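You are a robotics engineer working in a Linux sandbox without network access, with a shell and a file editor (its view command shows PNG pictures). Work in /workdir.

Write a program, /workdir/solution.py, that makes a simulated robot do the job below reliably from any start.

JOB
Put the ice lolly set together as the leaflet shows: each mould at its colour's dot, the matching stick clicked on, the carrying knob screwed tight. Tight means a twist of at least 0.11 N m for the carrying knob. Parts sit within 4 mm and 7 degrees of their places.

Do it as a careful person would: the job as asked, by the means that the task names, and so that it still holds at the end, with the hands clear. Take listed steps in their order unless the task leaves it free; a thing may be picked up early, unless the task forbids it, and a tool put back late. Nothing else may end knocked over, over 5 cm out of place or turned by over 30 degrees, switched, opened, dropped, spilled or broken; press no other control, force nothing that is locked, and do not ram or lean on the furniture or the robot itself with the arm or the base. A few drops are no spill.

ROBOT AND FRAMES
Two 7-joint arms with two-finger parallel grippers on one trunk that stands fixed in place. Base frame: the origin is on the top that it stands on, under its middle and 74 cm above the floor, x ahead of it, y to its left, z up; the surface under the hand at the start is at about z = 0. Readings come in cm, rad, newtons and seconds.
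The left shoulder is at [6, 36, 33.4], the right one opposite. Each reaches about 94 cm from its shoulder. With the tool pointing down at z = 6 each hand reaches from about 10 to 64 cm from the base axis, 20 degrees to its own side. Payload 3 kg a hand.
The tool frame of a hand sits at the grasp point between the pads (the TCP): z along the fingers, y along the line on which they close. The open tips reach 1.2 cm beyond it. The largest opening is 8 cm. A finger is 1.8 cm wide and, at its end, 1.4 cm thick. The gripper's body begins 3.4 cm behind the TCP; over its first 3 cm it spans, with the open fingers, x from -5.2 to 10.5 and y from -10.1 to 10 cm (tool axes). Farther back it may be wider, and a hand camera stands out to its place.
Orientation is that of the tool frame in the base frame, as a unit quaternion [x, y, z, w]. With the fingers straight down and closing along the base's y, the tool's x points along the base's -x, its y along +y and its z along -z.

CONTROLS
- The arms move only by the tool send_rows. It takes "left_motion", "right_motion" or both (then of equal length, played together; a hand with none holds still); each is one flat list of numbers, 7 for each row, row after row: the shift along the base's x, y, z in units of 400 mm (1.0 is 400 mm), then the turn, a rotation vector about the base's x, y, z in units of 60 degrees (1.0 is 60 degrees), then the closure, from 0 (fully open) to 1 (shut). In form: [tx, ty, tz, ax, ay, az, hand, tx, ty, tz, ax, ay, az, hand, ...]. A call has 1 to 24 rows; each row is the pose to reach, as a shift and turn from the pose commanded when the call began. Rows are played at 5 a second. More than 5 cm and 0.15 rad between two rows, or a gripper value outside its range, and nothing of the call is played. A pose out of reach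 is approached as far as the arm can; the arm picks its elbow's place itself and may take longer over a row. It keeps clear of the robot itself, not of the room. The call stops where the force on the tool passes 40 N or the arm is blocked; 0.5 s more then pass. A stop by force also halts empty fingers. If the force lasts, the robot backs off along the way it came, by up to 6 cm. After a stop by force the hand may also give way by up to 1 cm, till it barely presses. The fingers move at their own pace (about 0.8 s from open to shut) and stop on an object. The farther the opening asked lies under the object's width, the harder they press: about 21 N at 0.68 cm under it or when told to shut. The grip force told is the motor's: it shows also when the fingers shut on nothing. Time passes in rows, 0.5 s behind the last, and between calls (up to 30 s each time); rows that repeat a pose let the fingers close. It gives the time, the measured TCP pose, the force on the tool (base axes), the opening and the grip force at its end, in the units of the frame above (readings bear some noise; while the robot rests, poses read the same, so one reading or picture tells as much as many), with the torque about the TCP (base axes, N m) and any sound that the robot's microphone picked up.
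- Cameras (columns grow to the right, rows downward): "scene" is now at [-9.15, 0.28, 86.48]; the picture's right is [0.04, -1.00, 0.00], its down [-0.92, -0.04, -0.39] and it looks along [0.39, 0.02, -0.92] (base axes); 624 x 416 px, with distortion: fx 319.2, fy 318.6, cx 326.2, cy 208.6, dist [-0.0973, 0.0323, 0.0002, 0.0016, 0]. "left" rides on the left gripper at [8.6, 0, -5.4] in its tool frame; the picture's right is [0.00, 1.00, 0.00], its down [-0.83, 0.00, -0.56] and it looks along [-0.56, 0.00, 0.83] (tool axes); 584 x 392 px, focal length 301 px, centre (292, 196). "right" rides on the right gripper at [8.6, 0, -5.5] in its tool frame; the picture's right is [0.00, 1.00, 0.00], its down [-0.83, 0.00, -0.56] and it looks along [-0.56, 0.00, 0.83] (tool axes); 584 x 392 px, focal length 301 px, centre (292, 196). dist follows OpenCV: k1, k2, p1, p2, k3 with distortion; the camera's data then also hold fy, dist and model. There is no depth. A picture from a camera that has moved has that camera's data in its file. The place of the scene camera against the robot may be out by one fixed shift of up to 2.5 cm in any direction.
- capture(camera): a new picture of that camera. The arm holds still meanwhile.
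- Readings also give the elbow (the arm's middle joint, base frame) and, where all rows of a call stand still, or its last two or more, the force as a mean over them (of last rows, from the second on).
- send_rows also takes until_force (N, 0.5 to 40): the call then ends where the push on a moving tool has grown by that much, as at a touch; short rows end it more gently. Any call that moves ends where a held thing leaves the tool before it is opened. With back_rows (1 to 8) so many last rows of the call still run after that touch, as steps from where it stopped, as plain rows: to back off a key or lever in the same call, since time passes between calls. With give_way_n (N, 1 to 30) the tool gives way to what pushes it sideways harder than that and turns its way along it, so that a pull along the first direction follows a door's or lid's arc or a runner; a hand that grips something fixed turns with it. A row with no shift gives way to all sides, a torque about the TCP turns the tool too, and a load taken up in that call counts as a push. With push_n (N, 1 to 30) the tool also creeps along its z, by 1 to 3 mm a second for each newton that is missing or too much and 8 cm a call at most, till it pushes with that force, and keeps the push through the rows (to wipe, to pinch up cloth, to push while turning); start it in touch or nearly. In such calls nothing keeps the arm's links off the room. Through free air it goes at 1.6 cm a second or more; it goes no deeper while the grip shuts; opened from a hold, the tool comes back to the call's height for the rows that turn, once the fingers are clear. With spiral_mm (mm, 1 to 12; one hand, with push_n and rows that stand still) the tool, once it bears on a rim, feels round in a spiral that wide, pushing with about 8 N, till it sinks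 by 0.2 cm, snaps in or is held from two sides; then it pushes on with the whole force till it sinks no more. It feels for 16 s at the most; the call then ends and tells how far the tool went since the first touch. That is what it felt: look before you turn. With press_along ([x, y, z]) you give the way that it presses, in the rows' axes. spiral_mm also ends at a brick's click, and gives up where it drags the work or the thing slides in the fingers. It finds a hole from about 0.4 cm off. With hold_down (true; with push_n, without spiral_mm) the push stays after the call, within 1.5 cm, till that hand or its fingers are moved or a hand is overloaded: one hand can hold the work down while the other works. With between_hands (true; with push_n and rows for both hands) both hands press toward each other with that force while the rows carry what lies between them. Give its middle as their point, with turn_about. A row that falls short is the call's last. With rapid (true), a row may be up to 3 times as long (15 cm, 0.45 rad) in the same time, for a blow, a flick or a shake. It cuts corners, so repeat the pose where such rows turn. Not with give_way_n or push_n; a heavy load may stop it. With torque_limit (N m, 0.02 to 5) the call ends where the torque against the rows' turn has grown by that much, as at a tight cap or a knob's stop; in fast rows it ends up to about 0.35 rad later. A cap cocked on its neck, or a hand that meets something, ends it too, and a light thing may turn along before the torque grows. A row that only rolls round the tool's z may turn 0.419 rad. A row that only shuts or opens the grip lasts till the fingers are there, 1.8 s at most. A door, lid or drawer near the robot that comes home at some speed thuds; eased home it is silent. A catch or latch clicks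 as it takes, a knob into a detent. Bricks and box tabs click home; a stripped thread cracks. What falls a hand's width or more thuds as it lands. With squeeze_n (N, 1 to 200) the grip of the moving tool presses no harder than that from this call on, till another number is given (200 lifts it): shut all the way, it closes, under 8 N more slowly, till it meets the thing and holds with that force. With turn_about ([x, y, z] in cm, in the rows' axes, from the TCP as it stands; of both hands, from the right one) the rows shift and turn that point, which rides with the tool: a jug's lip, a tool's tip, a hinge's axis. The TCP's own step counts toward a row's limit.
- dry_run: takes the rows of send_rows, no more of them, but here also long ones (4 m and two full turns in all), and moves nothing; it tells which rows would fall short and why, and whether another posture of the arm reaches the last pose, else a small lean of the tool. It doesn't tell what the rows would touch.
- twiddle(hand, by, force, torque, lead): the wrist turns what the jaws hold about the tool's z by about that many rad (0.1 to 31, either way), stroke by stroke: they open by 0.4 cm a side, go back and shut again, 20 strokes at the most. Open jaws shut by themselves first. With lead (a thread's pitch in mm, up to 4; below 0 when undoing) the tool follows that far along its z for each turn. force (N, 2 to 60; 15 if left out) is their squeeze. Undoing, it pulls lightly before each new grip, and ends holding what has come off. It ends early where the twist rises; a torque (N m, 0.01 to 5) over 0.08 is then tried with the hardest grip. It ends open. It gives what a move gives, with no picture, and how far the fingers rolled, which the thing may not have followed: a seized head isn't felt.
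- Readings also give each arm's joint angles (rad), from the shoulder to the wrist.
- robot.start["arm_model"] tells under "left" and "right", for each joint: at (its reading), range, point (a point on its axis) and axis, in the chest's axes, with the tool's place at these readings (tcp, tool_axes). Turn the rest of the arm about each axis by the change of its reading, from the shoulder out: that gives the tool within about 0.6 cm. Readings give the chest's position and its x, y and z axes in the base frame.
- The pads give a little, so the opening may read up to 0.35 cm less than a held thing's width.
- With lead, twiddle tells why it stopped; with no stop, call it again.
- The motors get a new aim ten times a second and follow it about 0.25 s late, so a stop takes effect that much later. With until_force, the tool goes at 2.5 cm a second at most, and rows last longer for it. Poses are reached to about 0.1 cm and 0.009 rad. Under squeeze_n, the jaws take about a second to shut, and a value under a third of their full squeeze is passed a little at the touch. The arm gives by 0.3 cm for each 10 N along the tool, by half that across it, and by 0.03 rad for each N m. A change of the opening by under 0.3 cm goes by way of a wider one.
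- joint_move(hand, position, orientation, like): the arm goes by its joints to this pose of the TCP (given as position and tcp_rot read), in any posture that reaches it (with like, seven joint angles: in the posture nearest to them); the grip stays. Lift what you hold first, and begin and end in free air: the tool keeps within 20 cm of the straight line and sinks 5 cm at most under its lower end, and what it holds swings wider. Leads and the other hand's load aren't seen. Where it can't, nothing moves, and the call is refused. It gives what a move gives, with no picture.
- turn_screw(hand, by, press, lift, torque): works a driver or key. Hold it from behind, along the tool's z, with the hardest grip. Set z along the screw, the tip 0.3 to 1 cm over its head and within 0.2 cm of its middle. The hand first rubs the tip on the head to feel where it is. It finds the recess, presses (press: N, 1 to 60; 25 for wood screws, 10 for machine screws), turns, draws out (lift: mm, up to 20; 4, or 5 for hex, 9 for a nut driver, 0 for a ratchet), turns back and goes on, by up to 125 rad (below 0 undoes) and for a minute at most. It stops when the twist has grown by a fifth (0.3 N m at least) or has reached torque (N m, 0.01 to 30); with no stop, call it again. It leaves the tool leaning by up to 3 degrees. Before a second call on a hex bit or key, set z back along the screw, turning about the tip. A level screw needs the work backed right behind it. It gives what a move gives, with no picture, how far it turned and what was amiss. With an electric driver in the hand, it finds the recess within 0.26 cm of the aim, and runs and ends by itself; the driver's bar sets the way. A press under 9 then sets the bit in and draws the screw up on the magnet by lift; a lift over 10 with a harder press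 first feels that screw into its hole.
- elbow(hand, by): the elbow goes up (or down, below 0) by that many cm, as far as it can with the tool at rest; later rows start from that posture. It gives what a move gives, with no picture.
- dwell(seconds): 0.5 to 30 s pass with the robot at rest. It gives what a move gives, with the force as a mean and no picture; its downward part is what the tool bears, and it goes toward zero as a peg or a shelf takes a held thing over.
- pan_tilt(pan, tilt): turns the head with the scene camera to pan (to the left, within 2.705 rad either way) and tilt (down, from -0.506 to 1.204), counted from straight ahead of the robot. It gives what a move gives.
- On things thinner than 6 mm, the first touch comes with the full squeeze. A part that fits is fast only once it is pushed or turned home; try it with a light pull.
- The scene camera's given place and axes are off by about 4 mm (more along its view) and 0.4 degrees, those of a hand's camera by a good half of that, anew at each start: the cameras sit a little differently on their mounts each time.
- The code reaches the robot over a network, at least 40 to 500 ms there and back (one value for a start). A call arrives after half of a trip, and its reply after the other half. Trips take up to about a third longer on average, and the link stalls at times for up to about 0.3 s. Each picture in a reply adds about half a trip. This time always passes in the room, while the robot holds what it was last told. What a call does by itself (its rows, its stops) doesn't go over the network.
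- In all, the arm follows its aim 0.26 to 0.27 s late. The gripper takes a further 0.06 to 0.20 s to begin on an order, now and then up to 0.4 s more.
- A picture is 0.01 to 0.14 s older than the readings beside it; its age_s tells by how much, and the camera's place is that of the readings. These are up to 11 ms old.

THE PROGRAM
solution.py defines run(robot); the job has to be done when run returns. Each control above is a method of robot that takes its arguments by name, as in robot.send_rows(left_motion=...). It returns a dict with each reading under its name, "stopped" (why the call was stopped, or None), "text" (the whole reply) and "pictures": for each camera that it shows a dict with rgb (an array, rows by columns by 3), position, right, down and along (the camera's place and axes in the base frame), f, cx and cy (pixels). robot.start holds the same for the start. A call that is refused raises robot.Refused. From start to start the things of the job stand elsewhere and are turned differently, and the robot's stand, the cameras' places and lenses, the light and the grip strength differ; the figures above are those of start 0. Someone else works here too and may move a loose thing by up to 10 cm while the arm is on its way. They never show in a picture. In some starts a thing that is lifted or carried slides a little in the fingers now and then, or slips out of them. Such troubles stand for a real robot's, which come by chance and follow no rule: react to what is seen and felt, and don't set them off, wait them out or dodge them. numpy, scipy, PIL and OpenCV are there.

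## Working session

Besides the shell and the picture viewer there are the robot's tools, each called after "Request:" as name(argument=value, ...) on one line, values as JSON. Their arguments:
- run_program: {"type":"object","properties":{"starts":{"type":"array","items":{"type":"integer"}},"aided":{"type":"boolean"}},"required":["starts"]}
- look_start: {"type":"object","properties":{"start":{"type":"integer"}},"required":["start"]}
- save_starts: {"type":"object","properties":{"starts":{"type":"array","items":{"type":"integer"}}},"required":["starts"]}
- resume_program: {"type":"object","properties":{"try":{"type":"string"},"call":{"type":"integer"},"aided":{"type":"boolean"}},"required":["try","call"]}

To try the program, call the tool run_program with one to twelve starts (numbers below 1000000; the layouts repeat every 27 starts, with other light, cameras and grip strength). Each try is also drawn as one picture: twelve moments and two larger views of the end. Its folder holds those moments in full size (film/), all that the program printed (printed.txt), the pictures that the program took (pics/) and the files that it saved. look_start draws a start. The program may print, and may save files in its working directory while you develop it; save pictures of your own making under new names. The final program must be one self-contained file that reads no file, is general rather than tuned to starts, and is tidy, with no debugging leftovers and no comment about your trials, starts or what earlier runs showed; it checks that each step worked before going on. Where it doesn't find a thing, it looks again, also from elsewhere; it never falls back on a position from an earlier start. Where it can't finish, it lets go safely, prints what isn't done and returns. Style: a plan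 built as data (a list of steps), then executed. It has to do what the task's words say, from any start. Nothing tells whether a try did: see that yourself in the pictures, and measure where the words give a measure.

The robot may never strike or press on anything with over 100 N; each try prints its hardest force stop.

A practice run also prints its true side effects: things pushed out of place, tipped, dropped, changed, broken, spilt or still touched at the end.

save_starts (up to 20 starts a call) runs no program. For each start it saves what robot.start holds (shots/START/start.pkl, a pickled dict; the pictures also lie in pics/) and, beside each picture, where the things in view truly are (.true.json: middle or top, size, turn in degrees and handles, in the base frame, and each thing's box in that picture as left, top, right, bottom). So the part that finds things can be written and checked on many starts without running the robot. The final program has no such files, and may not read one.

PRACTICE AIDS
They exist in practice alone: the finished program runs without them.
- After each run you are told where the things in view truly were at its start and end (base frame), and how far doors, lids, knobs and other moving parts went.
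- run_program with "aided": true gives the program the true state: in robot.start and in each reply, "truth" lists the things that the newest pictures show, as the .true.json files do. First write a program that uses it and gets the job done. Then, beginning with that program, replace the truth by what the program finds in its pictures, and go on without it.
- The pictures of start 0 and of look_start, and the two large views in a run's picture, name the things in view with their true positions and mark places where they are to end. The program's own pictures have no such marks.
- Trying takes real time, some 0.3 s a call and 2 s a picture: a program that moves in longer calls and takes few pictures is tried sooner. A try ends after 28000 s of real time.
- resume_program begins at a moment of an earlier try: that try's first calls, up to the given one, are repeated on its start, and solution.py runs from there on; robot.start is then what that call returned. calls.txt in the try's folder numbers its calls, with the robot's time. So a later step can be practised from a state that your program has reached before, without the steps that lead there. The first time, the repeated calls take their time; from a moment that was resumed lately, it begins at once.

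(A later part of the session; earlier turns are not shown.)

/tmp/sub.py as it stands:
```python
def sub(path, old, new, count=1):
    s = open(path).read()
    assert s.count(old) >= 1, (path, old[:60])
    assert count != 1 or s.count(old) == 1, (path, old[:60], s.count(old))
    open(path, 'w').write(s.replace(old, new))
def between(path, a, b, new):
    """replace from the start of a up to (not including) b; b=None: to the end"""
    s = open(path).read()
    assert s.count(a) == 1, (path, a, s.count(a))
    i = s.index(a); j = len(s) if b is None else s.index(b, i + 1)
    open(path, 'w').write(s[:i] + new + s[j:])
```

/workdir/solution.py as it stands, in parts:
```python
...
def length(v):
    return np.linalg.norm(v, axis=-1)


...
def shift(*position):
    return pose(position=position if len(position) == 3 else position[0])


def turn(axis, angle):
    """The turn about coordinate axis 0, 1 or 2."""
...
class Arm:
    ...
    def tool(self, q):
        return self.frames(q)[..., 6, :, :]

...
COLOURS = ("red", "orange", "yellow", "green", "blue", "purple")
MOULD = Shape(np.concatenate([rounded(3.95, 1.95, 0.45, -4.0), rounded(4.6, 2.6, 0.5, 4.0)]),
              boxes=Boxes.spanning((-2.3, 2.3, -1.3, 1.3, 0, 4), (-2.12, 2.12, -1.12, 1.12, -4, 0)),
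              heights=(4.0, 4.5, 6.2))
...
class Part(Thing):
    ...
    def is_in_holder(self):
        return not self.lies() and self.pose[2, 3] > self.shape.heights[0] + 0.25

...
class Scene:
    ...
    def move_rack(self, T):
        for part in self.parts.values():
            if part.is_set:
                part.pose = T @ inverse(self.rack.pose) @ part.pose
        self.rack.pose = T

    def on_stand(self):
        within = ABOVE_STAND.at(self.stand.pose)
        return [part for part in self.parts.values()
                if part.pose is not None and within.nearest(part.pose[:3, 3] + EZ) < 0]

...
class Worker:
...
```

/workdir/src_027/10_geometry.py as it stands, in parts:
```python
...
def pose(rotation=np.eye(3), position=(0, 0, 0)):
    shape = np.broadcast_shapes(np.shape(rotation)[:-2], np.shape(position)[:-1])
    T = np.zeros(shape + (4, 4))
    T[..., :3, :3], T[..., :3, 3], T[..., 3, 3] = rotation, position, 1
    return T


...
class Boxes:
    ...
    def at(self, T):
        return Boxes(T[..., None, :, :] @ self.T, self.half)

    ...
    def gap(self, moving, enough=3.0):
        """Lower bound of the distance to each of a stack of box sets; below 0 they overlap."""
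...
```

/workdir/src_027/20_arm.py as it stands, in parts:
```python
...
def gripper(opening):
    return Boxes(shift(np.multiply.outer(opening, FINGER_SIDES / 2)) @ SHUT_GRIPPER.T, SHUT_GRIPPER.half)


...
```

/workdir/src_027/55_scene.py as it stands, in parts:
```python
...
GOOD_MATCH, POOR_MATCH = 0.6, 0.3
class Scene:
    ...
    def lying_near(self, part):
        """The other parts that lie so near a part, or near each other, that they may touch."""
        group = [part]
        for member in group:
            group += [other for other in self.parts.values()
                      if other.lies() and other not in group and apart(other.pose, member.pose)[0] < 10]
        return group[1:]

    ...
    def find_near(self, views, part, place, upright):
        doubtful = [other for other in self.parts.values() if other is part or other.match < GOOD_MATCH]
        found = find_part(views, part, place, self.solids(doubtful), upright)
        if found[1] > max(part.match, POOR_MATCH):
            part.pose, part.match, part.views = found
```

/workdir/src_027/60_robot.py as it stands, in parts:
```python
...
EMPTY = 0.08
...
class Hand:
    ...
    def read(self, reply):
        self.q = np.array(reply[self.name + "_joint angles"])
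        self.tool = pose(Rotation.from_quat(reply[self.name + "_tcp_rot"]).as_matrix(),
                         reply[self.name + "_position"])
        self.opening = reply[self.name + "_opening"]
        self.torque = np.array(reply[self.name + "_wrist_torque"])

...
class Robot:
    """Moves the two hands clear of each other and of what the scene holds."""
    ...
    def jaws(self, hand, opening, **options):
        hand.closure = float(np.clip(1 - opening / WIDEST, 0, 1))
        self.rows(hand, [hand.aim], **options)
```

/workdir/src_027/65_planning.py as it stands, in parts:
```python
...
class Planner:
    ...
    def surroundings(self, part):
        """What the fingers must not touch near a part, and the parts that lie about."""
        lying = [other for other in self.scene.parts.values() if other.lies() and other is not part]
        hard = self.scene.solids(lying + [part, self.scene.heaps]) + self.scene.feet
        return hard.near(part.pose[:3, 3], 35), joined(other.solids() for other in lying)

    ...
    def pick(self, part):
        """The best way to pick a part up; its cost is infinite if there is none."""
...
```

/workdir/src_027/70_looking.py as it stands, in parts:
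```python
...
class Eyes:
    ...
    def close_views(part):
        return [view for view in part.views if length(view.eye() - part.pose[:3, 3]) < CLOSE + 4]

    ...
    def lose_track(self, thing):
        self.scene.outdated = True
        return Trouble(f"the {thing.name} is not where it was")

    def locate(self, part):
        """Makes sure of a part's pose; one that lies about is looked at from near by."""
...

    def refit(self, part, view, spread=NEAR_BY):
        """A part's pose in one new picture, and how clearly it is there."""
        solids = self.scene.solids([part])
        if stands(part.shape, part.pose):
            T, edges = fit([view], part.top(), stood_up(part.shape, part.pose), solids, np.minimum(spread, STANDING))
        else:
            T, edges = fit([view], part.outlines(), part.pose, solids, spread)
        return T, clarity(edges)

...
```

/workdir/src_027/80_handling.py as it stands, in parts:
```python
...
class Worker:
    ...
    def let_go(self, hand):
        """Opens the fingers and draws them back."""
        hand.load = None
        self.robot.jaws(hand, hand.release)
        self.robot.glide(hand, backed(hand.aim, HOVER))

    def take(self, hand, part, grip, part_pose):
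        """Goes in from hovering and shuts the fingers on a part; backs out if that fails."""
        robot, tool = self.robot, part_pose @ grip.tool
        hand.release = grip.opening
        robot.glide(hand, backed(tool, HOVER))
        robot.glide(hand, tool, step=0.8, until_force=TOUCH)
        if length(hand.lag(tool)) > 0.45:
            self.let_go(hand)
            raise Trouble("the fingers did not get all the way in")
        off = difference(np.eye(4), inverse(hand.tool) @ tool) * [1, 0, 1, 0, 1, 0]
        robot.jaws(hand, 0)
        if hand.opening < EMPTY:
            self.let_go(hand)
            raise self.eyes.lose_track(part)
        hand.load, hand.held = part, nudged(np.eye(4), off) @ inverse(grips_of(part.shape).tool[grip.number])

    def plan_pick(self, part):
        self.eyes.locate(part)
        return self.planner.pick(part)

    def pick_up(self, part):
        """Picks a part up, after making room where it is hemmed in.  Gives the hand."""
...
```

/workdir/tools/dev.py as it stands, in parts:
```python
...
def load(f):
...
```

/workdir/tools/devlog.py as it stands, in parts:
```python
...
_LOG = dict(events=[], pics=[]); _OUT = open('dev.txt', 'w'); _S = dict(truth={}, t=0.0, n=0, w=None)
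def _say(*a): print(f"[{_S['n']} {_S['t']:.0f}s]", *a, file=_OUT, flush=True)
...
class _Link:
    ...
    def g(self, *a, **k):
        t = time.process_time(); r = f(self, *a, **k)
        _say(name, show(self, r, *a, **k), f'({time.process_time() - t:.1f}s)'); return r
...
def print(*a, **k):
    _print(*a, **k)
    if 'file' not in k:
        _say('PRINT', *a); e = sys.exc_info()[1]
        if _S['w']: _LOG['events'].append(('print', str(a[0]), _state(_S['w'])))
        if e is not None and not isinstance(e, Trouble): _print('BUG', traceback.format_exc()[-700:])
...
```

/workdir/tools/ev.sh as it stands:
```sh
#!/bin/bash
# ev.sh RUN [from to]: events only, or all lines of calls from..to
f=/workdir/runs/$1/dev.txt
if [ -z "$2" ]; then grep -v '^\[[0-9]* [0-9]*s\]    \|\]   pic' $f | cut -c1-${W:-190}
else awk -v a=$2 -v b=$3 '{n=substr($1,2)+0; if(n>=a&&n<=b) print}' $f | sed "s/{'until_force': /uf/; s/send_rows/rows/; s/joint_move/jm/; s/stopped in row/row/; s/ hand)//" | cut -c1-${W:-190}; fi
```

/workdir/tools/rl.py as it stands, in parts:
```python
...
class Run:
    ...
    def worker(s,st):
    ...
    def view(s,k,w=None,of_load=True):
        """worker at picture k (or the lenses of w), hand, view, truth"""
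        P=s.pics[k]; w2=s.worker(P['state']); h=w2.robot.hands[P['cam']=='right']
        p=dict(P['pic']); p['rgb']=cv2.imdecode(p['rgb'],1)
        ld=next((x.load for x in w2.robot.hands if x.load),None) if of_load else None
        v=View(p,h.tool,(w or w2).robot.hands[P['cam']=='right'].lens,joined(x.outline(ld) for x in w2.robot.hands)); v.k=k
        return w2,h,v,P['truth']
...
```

```bash
cd /workdir && W=170 tools/ev.sh 027_start547 346 366 | grep -v "  jm \| pic " ; W=120 tools/ev.sh 027_start547 379 395 | grep FORCE; grep -c "uf\|until_force': 2.5" runs/02[57]_start*/dev.txt | head -0; for d in runs/02[57]_start*; do awk '/find_seat/{k=($0~/ 11\. *\]/)} k&&/until_force.: 2.5/{n++} END{printf "%s:%d ", FILENAME, n}' $d/dev.txt | sed 's/runs.//; s/.dev.txt//'; done
```

```text
[346 723s]    rows right [ 41.08 -18.06  26.16] o 4.45 F [-0.2, -0.5, -0.7] Tz 0.01     
[347 726s]    rows right [ 37.35 -14.78  26.05] o 4.45 F [-0.6, 0.3, -0.7] Tz 0.01 uf3.0}    
[348 727s]    rows right [ 37.36 -14.78  26.05] o 3.06 F [0.4, 0.6, 0.4] Tz -0.01     
[349 729s]    rows left [ 34.41 -12.28  26.02] o 2.58 F [-0.7, 0.1, 0.1] Tz 0.04     
[350 731s]    rows left [ 34.52 -10.04  30.33] o 2.58 F [-0.2, -0.2, 1.5] Tz 0.0     
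[351 731s] inspect knob 0.7 held [-0.07 -0.01  4.39] z[-0.04  0.01 -1.  ] ERR [-0.    0.27  0.16] tilt 86/87 yaw 6 (2.0s)
[355 742s] inspect knob 0.65 held [ 0.46 -0.02  3.81] z[-0.03  0.02 -1.  ] ERR [-0.32 -0.07  0.29] tilt 1/2 yaw 13 (0.1s)
[355 742s] find_seat [28.16  6.17 11.  ] ERR [-0.04 -0.03 -0.  ] tilt 0/0 yaw 0 (0.1s)
[356 743s]    rows right [28.48  6.32 22.8 ] o 3.06 F [-0.7, -0.5, -0.6] Tz -0.01     
[357 748s]    rows right [28.31  6.78 15.98] o 3.06 F [-0.2, -0.1, 0.1] Tz 0.02 uf4.5}    
[358 749s]    rows right [28.35  6.67 15.66] o 3.06 F [0.1, 0.6, 1.1] Tz 0.02 uf2.5} row 4 (right: FORCE   
[359 751s]    rows right [28.34  6.68 16.25] o 3.06 F [0.1, -0.7, -0.7] Tz 0.0     
[360 752s]    rows right [28.48  6.3  16.25] o 3.06 F [0.7, -0.3, -1.1] Tz -0.01 uf4.5}    
[361 754s]    rows right [28.53  6.24 15.67] o 3.06 F [0.7, -0.1, 1.0] Tz -0.01 uf2.5} row 5 (right: FORCE   
[362 755s]    rows right [28.81  6.3  16.14] o 3.06 F [-0.9, 0.0, -0.7] Tz 0.0 uf4.5}    
[363 757s]    rows right [28.69  6.34 15.67] o 3.06 F [0.0, 0.5, -0.1] Tz -0.01 uf2.5} row 5 (right: FORCE   
[364 758s]    rows right [28.35  6.18 16.11] o 3.06 F [0.3, -0.1, 0.3] Tz 0.02 uf4.5}    
[365 760s]    rows right [28.34  6.2  15.63] o 3.06 F [-0.2, -0.7, -0.6] Tz -0.01 uf2.5} row 5 (right: FORCE   
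[366 762s]    rows right [28.49  6.42 16.06] o 3.06 F [-0.9, -0.5, -0.8] Tz 0.03 uf4.5}    
[379 782s]    rows right [28.68  6.04 15.66] o 3.06 F [-0.2, -0.7, 0.6] Tz -0.02 uf2.5} row 5 (right: FORCE   
[381 785s]    rows right [28.37  6.57 15.65] o 3.06 F [0.0, -0.2, 0.9] Tz 0.0 uf2.5} row 5 (right: FORCE   
[383 789s]    rows right [28.44  5.95 15.62] o 3.06 F [-0.2, -0.4, 0.6] Tz 0.01 uf2.5} row 6 (right: FORCE   
[385 792s]    rows right [28.79  6.55 15.66] o 3.06 F [0.5, -0.1, 0.6] Tz 0.0 uf2.5} row 5 (right: FORCE   
[387 796s]    rows right [28.13  6.03 15.65] o 3.06 F [-0.2, 0.5, -0.3] Tz 0.02 uf2.5} row 6 (right: FORCE   
[389 799s]    rows right [28.92  6.21 15.64] o 3.06 F [0.1, -0.6, 0.0] Tz 0.02 uf2.5} row 5 (right: FORCE   
[391 802s]    rows right [28.29  6.47 15.68] o 3.06 F [0.4, -0.1, 0.9] Tz 0.02 uf2.5} row 5 (right: FORCE   
[393 805s]    rows right [28.63  5.96 15.65] o 3.06 F [-0.7, 0.5, 0.3] Tz 0.01 uf2.5} row 6 (right: FORCE   
[395 809s]    rows right [28.6   6.57 15.64] o 3.06 F [-0.3, 0.4, 0.7] Tz 0.01 uf2.5} row 6 (right: FORCE   
025_start1:7 025_start11:2 025_start13:2 025_start17:4 025_start19:2 025_start20:7 025_start22:2 025_start26:3 025_start8:2 025_start9:2 027_start540:2 027_start542:2 027_start543:2 027_start544:2 027_start546:7 027_start547:22 027_start554:2 027_start555:2 027_start563:2 027_start564:2 
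```

```bash
cd /workdir && cat > tools/t546.py <<'EOF'
from rl import *
import time
np.set_printoptions(precision=2,suppress=True,linewidth=200)
R=Run('027_start546')
ev=[e for e in R.events if e[0]=='pick' and e[1]=='yellow stick'][0]
w=R.worker(ev[2]); p=w.scene.parts['yellow stick']; o=w.scene.parts['red stick']
vs=[R.view(k,w)[2] for k in list(range(8))+[47,48]]
print(R.pics[48]['truth']['red lolly stick'])
t=time.time(); print(o.pose[:3,3],o.match)
w.scene.find_near(vs,o,o.pose[:3,3],upright=False); print(o.pose[:3,3],o.match,np.degrees(np.arccos(o.pose[2,2])),time.time()-t)
pk=w.planner.pick(p); g=pk.grip; print(pk.cost,g.width,g.opening,g.short)
hard,lying=w.planner.surroundings(p); T=p.pose@g.tool
for op in (g.opening,2.5,1.9,1.2,0.3): print(op,lying.gap(gripper(op).at(T)),hard.gap(gripper(op).at(T)))
EOF
./py tools/t546.py; W=170 tools/ev.sh 025_start22 145 158 | grep -v "  jm \| pic "
```

```text
{'name': 'red lolly stick', 'centre': [45.5, -41.3, 1.3], 'size': [5.4, 3.2, 9.4], 'yaw': -86.0, 'tilt': 76, 'foot_top_z': [-1.4, 4.0]}
[ 45.38 -41.15   2.97] 0.4433225007885811
[ 45.46 -41.27   1.3 ] 0.7998400530652982 76.87385493751154 4.034185886383057
4.432495935687969 0.3 3.4278759594743864 0.0
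3.4278759594743864 1.3159745182309959 0.7649348885485575
2.5 1.0486882728030795 1.1496425005439646
1.9 0.877032528748005 1.2546214256336168
1.2 0.843290317738941 1.2546214256336168
0.3 0.8198490764831803 1.2546214256336168
[145 285s] sits_right blue mould True off [0. 0. 0.] ERR [ 0.09 -0.05 -0.  ] tilt 0/0 yaw 0 (0.1s)
[145 285s] pick green mould cost 1.6 right z3.6 w2.5 p15 s0.0 k0 q[ 1.29  0.6  -0.16  1.71  0.    1.08 -0.35] out[-0.    0.    0.25] (0.7s)
[146 287s]    rows right [24.14 -5.75 13.41] o 3.9 F [0.3, -0.3, 0.1] Tz 0.03     
[149 292s] refit green mould 0.44 moved [-0.78 -0.82 -0.04  0.    0.    0.3 ] ERR [ 0.61  0.03 -0.01] tilt 0/0 yaw 24 (0.1s)
[149 292s] confirm green mould ERR [ 0.61  0.03 -0.01] tilt 0/0 yaw 24 (0.1s)
[150 294s]    rows right [31.62 19.13 12.98] o 3.9 F [-0.4, 0.8, -0.5] Tz -0.02     
[151 296s]    rows right [31.8  18.27  9.68] o 3.94 F [0.1, -0.4, 1.3] Tz 0.05 uf3.0} row 6 (right: FORCE   
[152 297s]    rows right [31.8  18.28  9.69] o 3.94 F [1.0, 0.4, 0.1] Tz -0.02     
[153 299s]    rows right [31.62 19.48 14.52] o 3.94 F [0.1, -0.2, -0.1] Tz 0.03     
[153 299s] PRINT Trying to set the green mould at its dot: the fingers did not get all the way in.
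[153 299s] pick green mould cost 1.9 left z3.6 w2.5 p15 s0.0 k0 q[ 0.76 -0.13 -0.08  2.81 -0.27  0.68 -0.43] out[-0.   -0.    0.25] (0.7s)
[154 300s]    rows left [43.24 36.   64.37] o 3.92 F [-0.1, -0.2, 0.0] Tz 0.03     
[158 307s] refit green mould 0.99 moved [-0.59 -0.02  0.04 -0.    0.   -0.41] ERR [0.02 0.01 0.03] tilt 0/0 yaw 0 (0.1s)
[158 307s] confirm green mould ERR [0.02 0.01 0.03] tilt 0/0 yaw 0 (0.1s)
```

```bash
cd /workdir && cat > /tmp/e1.py <<'EOF'
from sub import sub
sub('src/80_handling.py','''        if hand.opening < EMPTY:
            self.let_go(hand)
            raise self.eyes.lose_track(part)
        hand.load, hand.held''','''        if not EMPTY < hand.opening < grip.width + 1.2:
            self.let_go(hand)
            raise self.eyes.lose_track(part)
        hand.load, hand.held''')
sub('src/80_handling.py','''        self.eyes.locate(part)
        return self.planner.pick(part)
''','''        self.eyes.locate(part)
        self.eyes.locate_neighbours(part)
        return self.planner.pick(part)
''')
sub('src/70_looking.py','''    def refit(self, part, view''','''    def locate_neighbours(self, part):
        """The close pictures of a part also show how the parts beside it lie."""
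        for other in self.scene.lying_near(part):
            if other.match < GOOD_MATCH and len(self.close_views(part)) > 1:
                self.scene.find_near(part.views, other, other.pose[:3, 3], upright=False)

    def refit(self, part, view''')
EOF
./py /tmp/e1.py && grep -n "torque" src/*.py | head; cat src/30_space.py | sed -n 1,165p
```

```text
src/60_robot.py:36:        self.torque = np.array(reply[self.name + "_wrist_torque"])
src/80_handling.py:344:        robot.roll(hand, angle, 0.08 + THREAD_PITCH * angle / (2 * np.pi), torque_limit=TIGHT)
src/80_handling.py:347:        return "torque" in robot.stopped
# ----------------------------------------------------------------------------
# Finding a way.
# ----------------------------------------------------------------------------

TRAVEL_MARGIN = 2.0
ELBOW_PLAY = 1.0
RESTING = np.array([0.0, -0.6, 0.0, 1.9, 0.0, 1.6, 0.0])


class Space:
    """What one arm, with the boxes that its tool carries, has to keep clear of."""

    def __init__(self, arm, carried, solids, balls=np.zeros((0, 3))):
        self.arm, self.carried, self.solids, self.balls = arm, carried, solids, balls

    def clearance(self, q):
        """The least distance for each posture; distances to the arm itself count double."""
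        if len(q) > 200:
            return np.concatenate([self.clearance(some) for some in batches(q, 200)])
        frames = self.arm.frames(q)
        tool, balls = frames[:, 6], self.arm.balls(frames)
        moving, radius = balls[:, MOVING_BALLS], BALL_RADIUS[MOVING_BALLS, None]
        own = [self.arm.foot.gap(self.carried.at(tool)), self.arm.guarded.gap(GRIPPER_BODY.at(tool), 1.0),
               length(balls[:, FAR_BALLS, None] - balls[:, None, ROOT_BALLS])
               - BALL_RADIUS[FAR_BALLS, None] - BALL_RADIUS[ROOT_BALLS],
               self.carried.distances(apply(inverse(tool), balls[:, INNER_BALLS]))
               - BALL_RADIUS[INNER_BALLS, None]]
        gaps = [self.solids.distances(moving) - radius - ELBOW_PLAY,
                self.solids.gap(self.carried.at(tool))] + [2 * gap for gap in own]
        if len(self.balls):
            others = BALL_RADIUS[:len(self.balls)]
            gaps += [length(moving[:, :, None] - self.balls) - radius - others - ELBOW_PLAY,
                     self.carried.distances(apply(inverse(tool), self.balls)) - others[:, None]]
        return np.min([gap.reshape(len(q), -1).min(1) for gap in gaps], 0)

    def between(self, a, b):
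        """Postures on the straight way from a to b, about 2 cm apart."""
        tools = self.arm.frames(np.linspace(a, b, 5))
        distance, angle = apart(tools[:-1], tools[1:])
        return np.linspace(a, b, 3 + int((distance + 11 * angle).sum(0).max() / 2))

    def retreats(self, q):
        """Postures like q with the tool lifted or drawn back."""
        tool = self.arm.tool(q)
        goals = [raised(backed(tool, back), up) for up, back in ((0, 5), (6, 0), (0, 12), (14, 0), (26, 0))]
        return self.arm.follow(np.tile(q, (len(goals), 1)), np.array(goals), rounds=4)[0]

    def route(self, start, goal, dice, margin, barred):
        """Postures to go through, each on a straight way from the one before, or None.

        It keeps that margin where it can, and keeps away from the barred postures.
        """
        ends = np.array([start, goal])
        at_ends, end_tools = self.clearance(ends), self.arm.tool(ends)

        def free(q, growth):
            distance, angle = apart(self.arm.tool(q)[:, None], end_tools)
            needed = (at_ends - 0.15 + growth * (distance + 5 * angle)).min(1)
            near_barred = [np.abs(q - other).max(1) < min(0.35, 0.7 * np.abs(other - ends).max(1).min())
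                           for other in barred]
            return ((self.clearance(q) > np.minimum(needed, margin))
                    & (self.arm.slack(q) > min(0.05, self.arm.slack(ends).min() - 0.02))
                    & ~np.any(near_barred, 0))

        if free(self.between(start, goal), 0.2).all():
            return [goal]
        ups = np.concatenate([self.retreats(q) for q in (start, goal, ends.mean(0))]
                             + [np.where(np.arange(7) < joints, RESTING, ends) for joints in (4, 6)])
        for count, growth in ((0, 0.2), (60, 0.1)):
            a, b = (ups[dice.integers(len(ups), size=count)] for _ in range(2))
            nodes = np.concatenate([ups, a + (b - a) * dice.random((count, 1)) + 0.3 * dice.normal(size=(count, 7))])
            way = self.shortest(np.concatenate([ends, nodes[free(nodes, growth)]]), lambda q: free(q, growth).all())
            if way is not None:
                return way
        for growth in (0.05, 0.0):
            way = self.explore(ends, lambda q: free(q, growth), dice)
            if way is not None:
                way = self.straightened([start, *way, goal], lambda q: free(q, growth).all())
                return self.shortest(np.vstack([ends, *way[:-1], ups]), lambda q: free(q, growth).all()) or way
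        return None

    def straightened(self, way, passes):
        """A way without its start, and without the postures that can be skipped."""
        if len(way) == 1:
            return []
        k = next(k for k in range(len(way) - 1, 0, -1) if k == 1 or passes(self.between(way[0], way[k])))
        return [way[k]] + self.straightened(way[k:], passes)

    def explore(self, ends, free, dice, tries=400):
        """Grows a tree of postures from each end till the two meet; gives the postures on that way."""
        trees = [[end[None]] for end in ends]

        def grow(tree, target):
            branch = tree[length(np.array([branch[-1] for branch in tree]) - target).argmin()]
            steps = self.between(branch[-1], target)
            blocked = np.flatnonzero(~free(steps))
            if not len(blocked) or blocked[0] > 2:
                tree.append(np.vstack([branch, steps[blocked[0] - 2] if len(blocked) else target]))
            return tree[-1][-1], not len(blocked)

        for k in range(tries):
            tree, other = trees[k % 2], trees[1 - k % 2]
            size, around = len(tree), tree[dice.integers(len(tree))][-1]
            tip = grow(tree, around + dice.uniform(0.1, 0.7) * dice.normal(size=7))[0]
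            if len(tree) > size and grow(other, tip)[1]:
                return np.concatenate([trees[0][-1][1:], trees[1][-1][-2:0:-1]])
        return None

    def shortest(self, nodes, passes, tries=150):
        """The shortest way from the first node to the second; only promising legs are tested."""
        cost = np.abs(nodes[:, None] - nodes).max(-1) + 0.3 * length(nodes[:, None] - nodes) + 0.7
        passed = set()
        for _ in range(tries):
            before = dijkstra(cost, indices=0, return_predecessors=True)[1]
            if before[1] < 0:
                return None
            way = [1]
            while way[0]:
                way.insert(0, before[way[0]])
            for i, j in zip(way, way[1:]):
                if (i, j) not in passed and not passes(self.between(nodes[i], nodes[j])):
                    cost[i, j] = cost[j, i] = np.inf
                    break
                passed.add((i, j))
            else:
                return list(nodes[way[1:]])
        return None

    def legs(self, a, b):
        """The straight way from a to b, cut into legs on which the tool strays little."""
        path = self.arm.tool(np.linspace(a, b, 15))[:, :3, 3]
        stray = length(path - np.linspace(path[0], path[-1], 15)).max()
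        sink = min(path[0, 2], path[-1, 2]) - path[:, 2].min()
        if stray < 15 and sink < 3 and np.abs(b - a).max() < 2.6:
            return [b]
        return self.legs(a, (a + b) / 2) + self.legs((a + b) / 2, b)

    def reach(self, paths):
        """For each path of tool poses: the best posture to end it in, and what that costs."""
        best, costs = np.zeros((len(paths), 7)), np.full(len(paths), np.inf)
        if not len(paths):
            return best, costs
        q, index = self.arm.postures(paths[:, 0])
        order = np.lexsort((self.arm.awkwardness(q), index))
        rank = np.arange(len(order)) - np.searchsorted(index[order], index[order])
        chosen = order[np.isin(rank, (0, 2, 5, 9, 14, 21))]
        q, index, cost = q[chosen], index[chosen], np.zeros(len(chosen))
        for step in range(paths.shape[1]):
            if len(q):
                q, reached = self.arm.follow(q, paths[index, step], rounds=4 if step else 0)
                gap = self.clearance(q)
                cost = np.maximum(cost, self.arm.awkwardness(q) + 0.5 * np.maximum(2 - gap, 0))
                good = reached & (gap > 0.3) & (self.arm.slack(q) > 0.07)
                q, index, cost = q[good], index[good], cost[good]
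        order = np.argsort(-cost)
        best[index[order]], costs[index[order]] = q[order], cost[order]
        return best, costs

    def cheapest(self, q, cost):
        """The number of the cheapest posture with room around it, or None."""
        for some in batches(np.argsort(cost)[:3000], 150):
            free = self.clearance(q[some]) > TRAVEL_MARGIN
            if free.any():
                return some[free.argmax()]
        return None
```

```bash
cd /workdir && cat > /tmp/e2.py <<'EOF'
from sub import sub
sub('src/60_robot.py','''        self.torque = np.array(reply[self.name + "_wrist_torque"])
''','')
EOF
./py /tmp/e2.py && cat > tools/x_trouble.py <<'EOF'
# ---- development only: exercises the recovery code by corrupting the belief, or by letting go of the load
_T = dict(rng=None, todo=None)
def _troubles():
    if _T['rng'] is None:
        seed = int(abs(_LOG['start']['left_position'][0] * 100 + _LOG['start']['right_position'][1] * 1e4))
        rng = _T['rng'] = np.random.default_rng(seed)
        c = lambda: COLOURS[rng.integers(6)]
        if MODE == 'shove' or (MODE == 'both' and seed % 2):
            _T['todo'] = {('pick', c() + ' mould'), ('pick', c() + ' stick'), ('pick', 'knob'), ('rack', c() + ' mould'), ('rack', c() + ' stick'), ('rack', 'knob')}
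        else:
            _T['todo'] = {('drop', c() + ' mould'), ('drop', c() + ' stick'), ('drop', 'knob')}
        _say('TROUBLES', _T['todo'])
    return _T['todo']
def _shove(centre):
    rng = _T['rng']; a = rng.uniform(0, 6.28); d = rng.uniform(3, 8) * np.array([np.cos(a), np.sin(a), 0])
    _say('INJECT shove', d)
    return shift(centre + d) @ turn(2, rng.uniform(-0.2, 0.2)) @ shift(-centre)
_pick_up = Worker.plan_pick
def _plan_pick(self, part):
    s = self.scene
    if ('pick', part.name) in _troubles():
        self.eyes.locate(part); _T['todo'].remove(('pick', part.name))
        group = [part]
        if part in s.on_stand(): group = [s.stand] + s.on_stand()
        elif part.shape is MOULD and part.is_in_holder() and s.block.pose is not None:
            group = [s.block] + [p for p in s.parts.values() if p.pose is not None and not p.is_set and p.is_in_holder() and length(p.pose[:2, 3] - s.block.pose[:2, 3]) < 14]
        M = _shove(group[0].pose[:3, 3])
        for t in group: t.pose = M @ t.pose
        return self.planner.pick(part)
    return _pick_up(self, part)
Worker.plan_pick = _plan_pick
_check = Worker.check_load
def _check_load(self, hand, views=None):
    _check(self, hand, views)
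    if ('rack', hand.load.name) in _troubles():
        _T['todo'].remove(('rack', hand.load.name)); s = self.scene
        s.move_rack(_shove(s.rack.pose[:3, 3]) @ s.rack.pose)
Worker.check_load = _check_load
_swing = Robot.swing
def _swing2(self, hand, q, tool, halvings=3):
    if hand.load and ('drop', hand.load.name) in _troubles() and _T['rng'].random() < 0.5:
        _T['todo'].remove(('drop', hand.load.name)); _say('INJECT drop', hand.load.name, hand.tool[:3, 3])
        o = hand.opening; load, hand.load = hand.load, None
        self.jaws(hand, min(o + 2, 8)); hand.load = load; self.jaws(hand, 0)
    return _swing(self, hand, q, tool, halvings)
Robot.swing = _swing2
MODE = 'both'
EOF
./py build.py tools/devlog.py tools/x_trouble.py && python -c "import ast;ast.parse(open('solution.py').read())"
```

```text
(no output)
```

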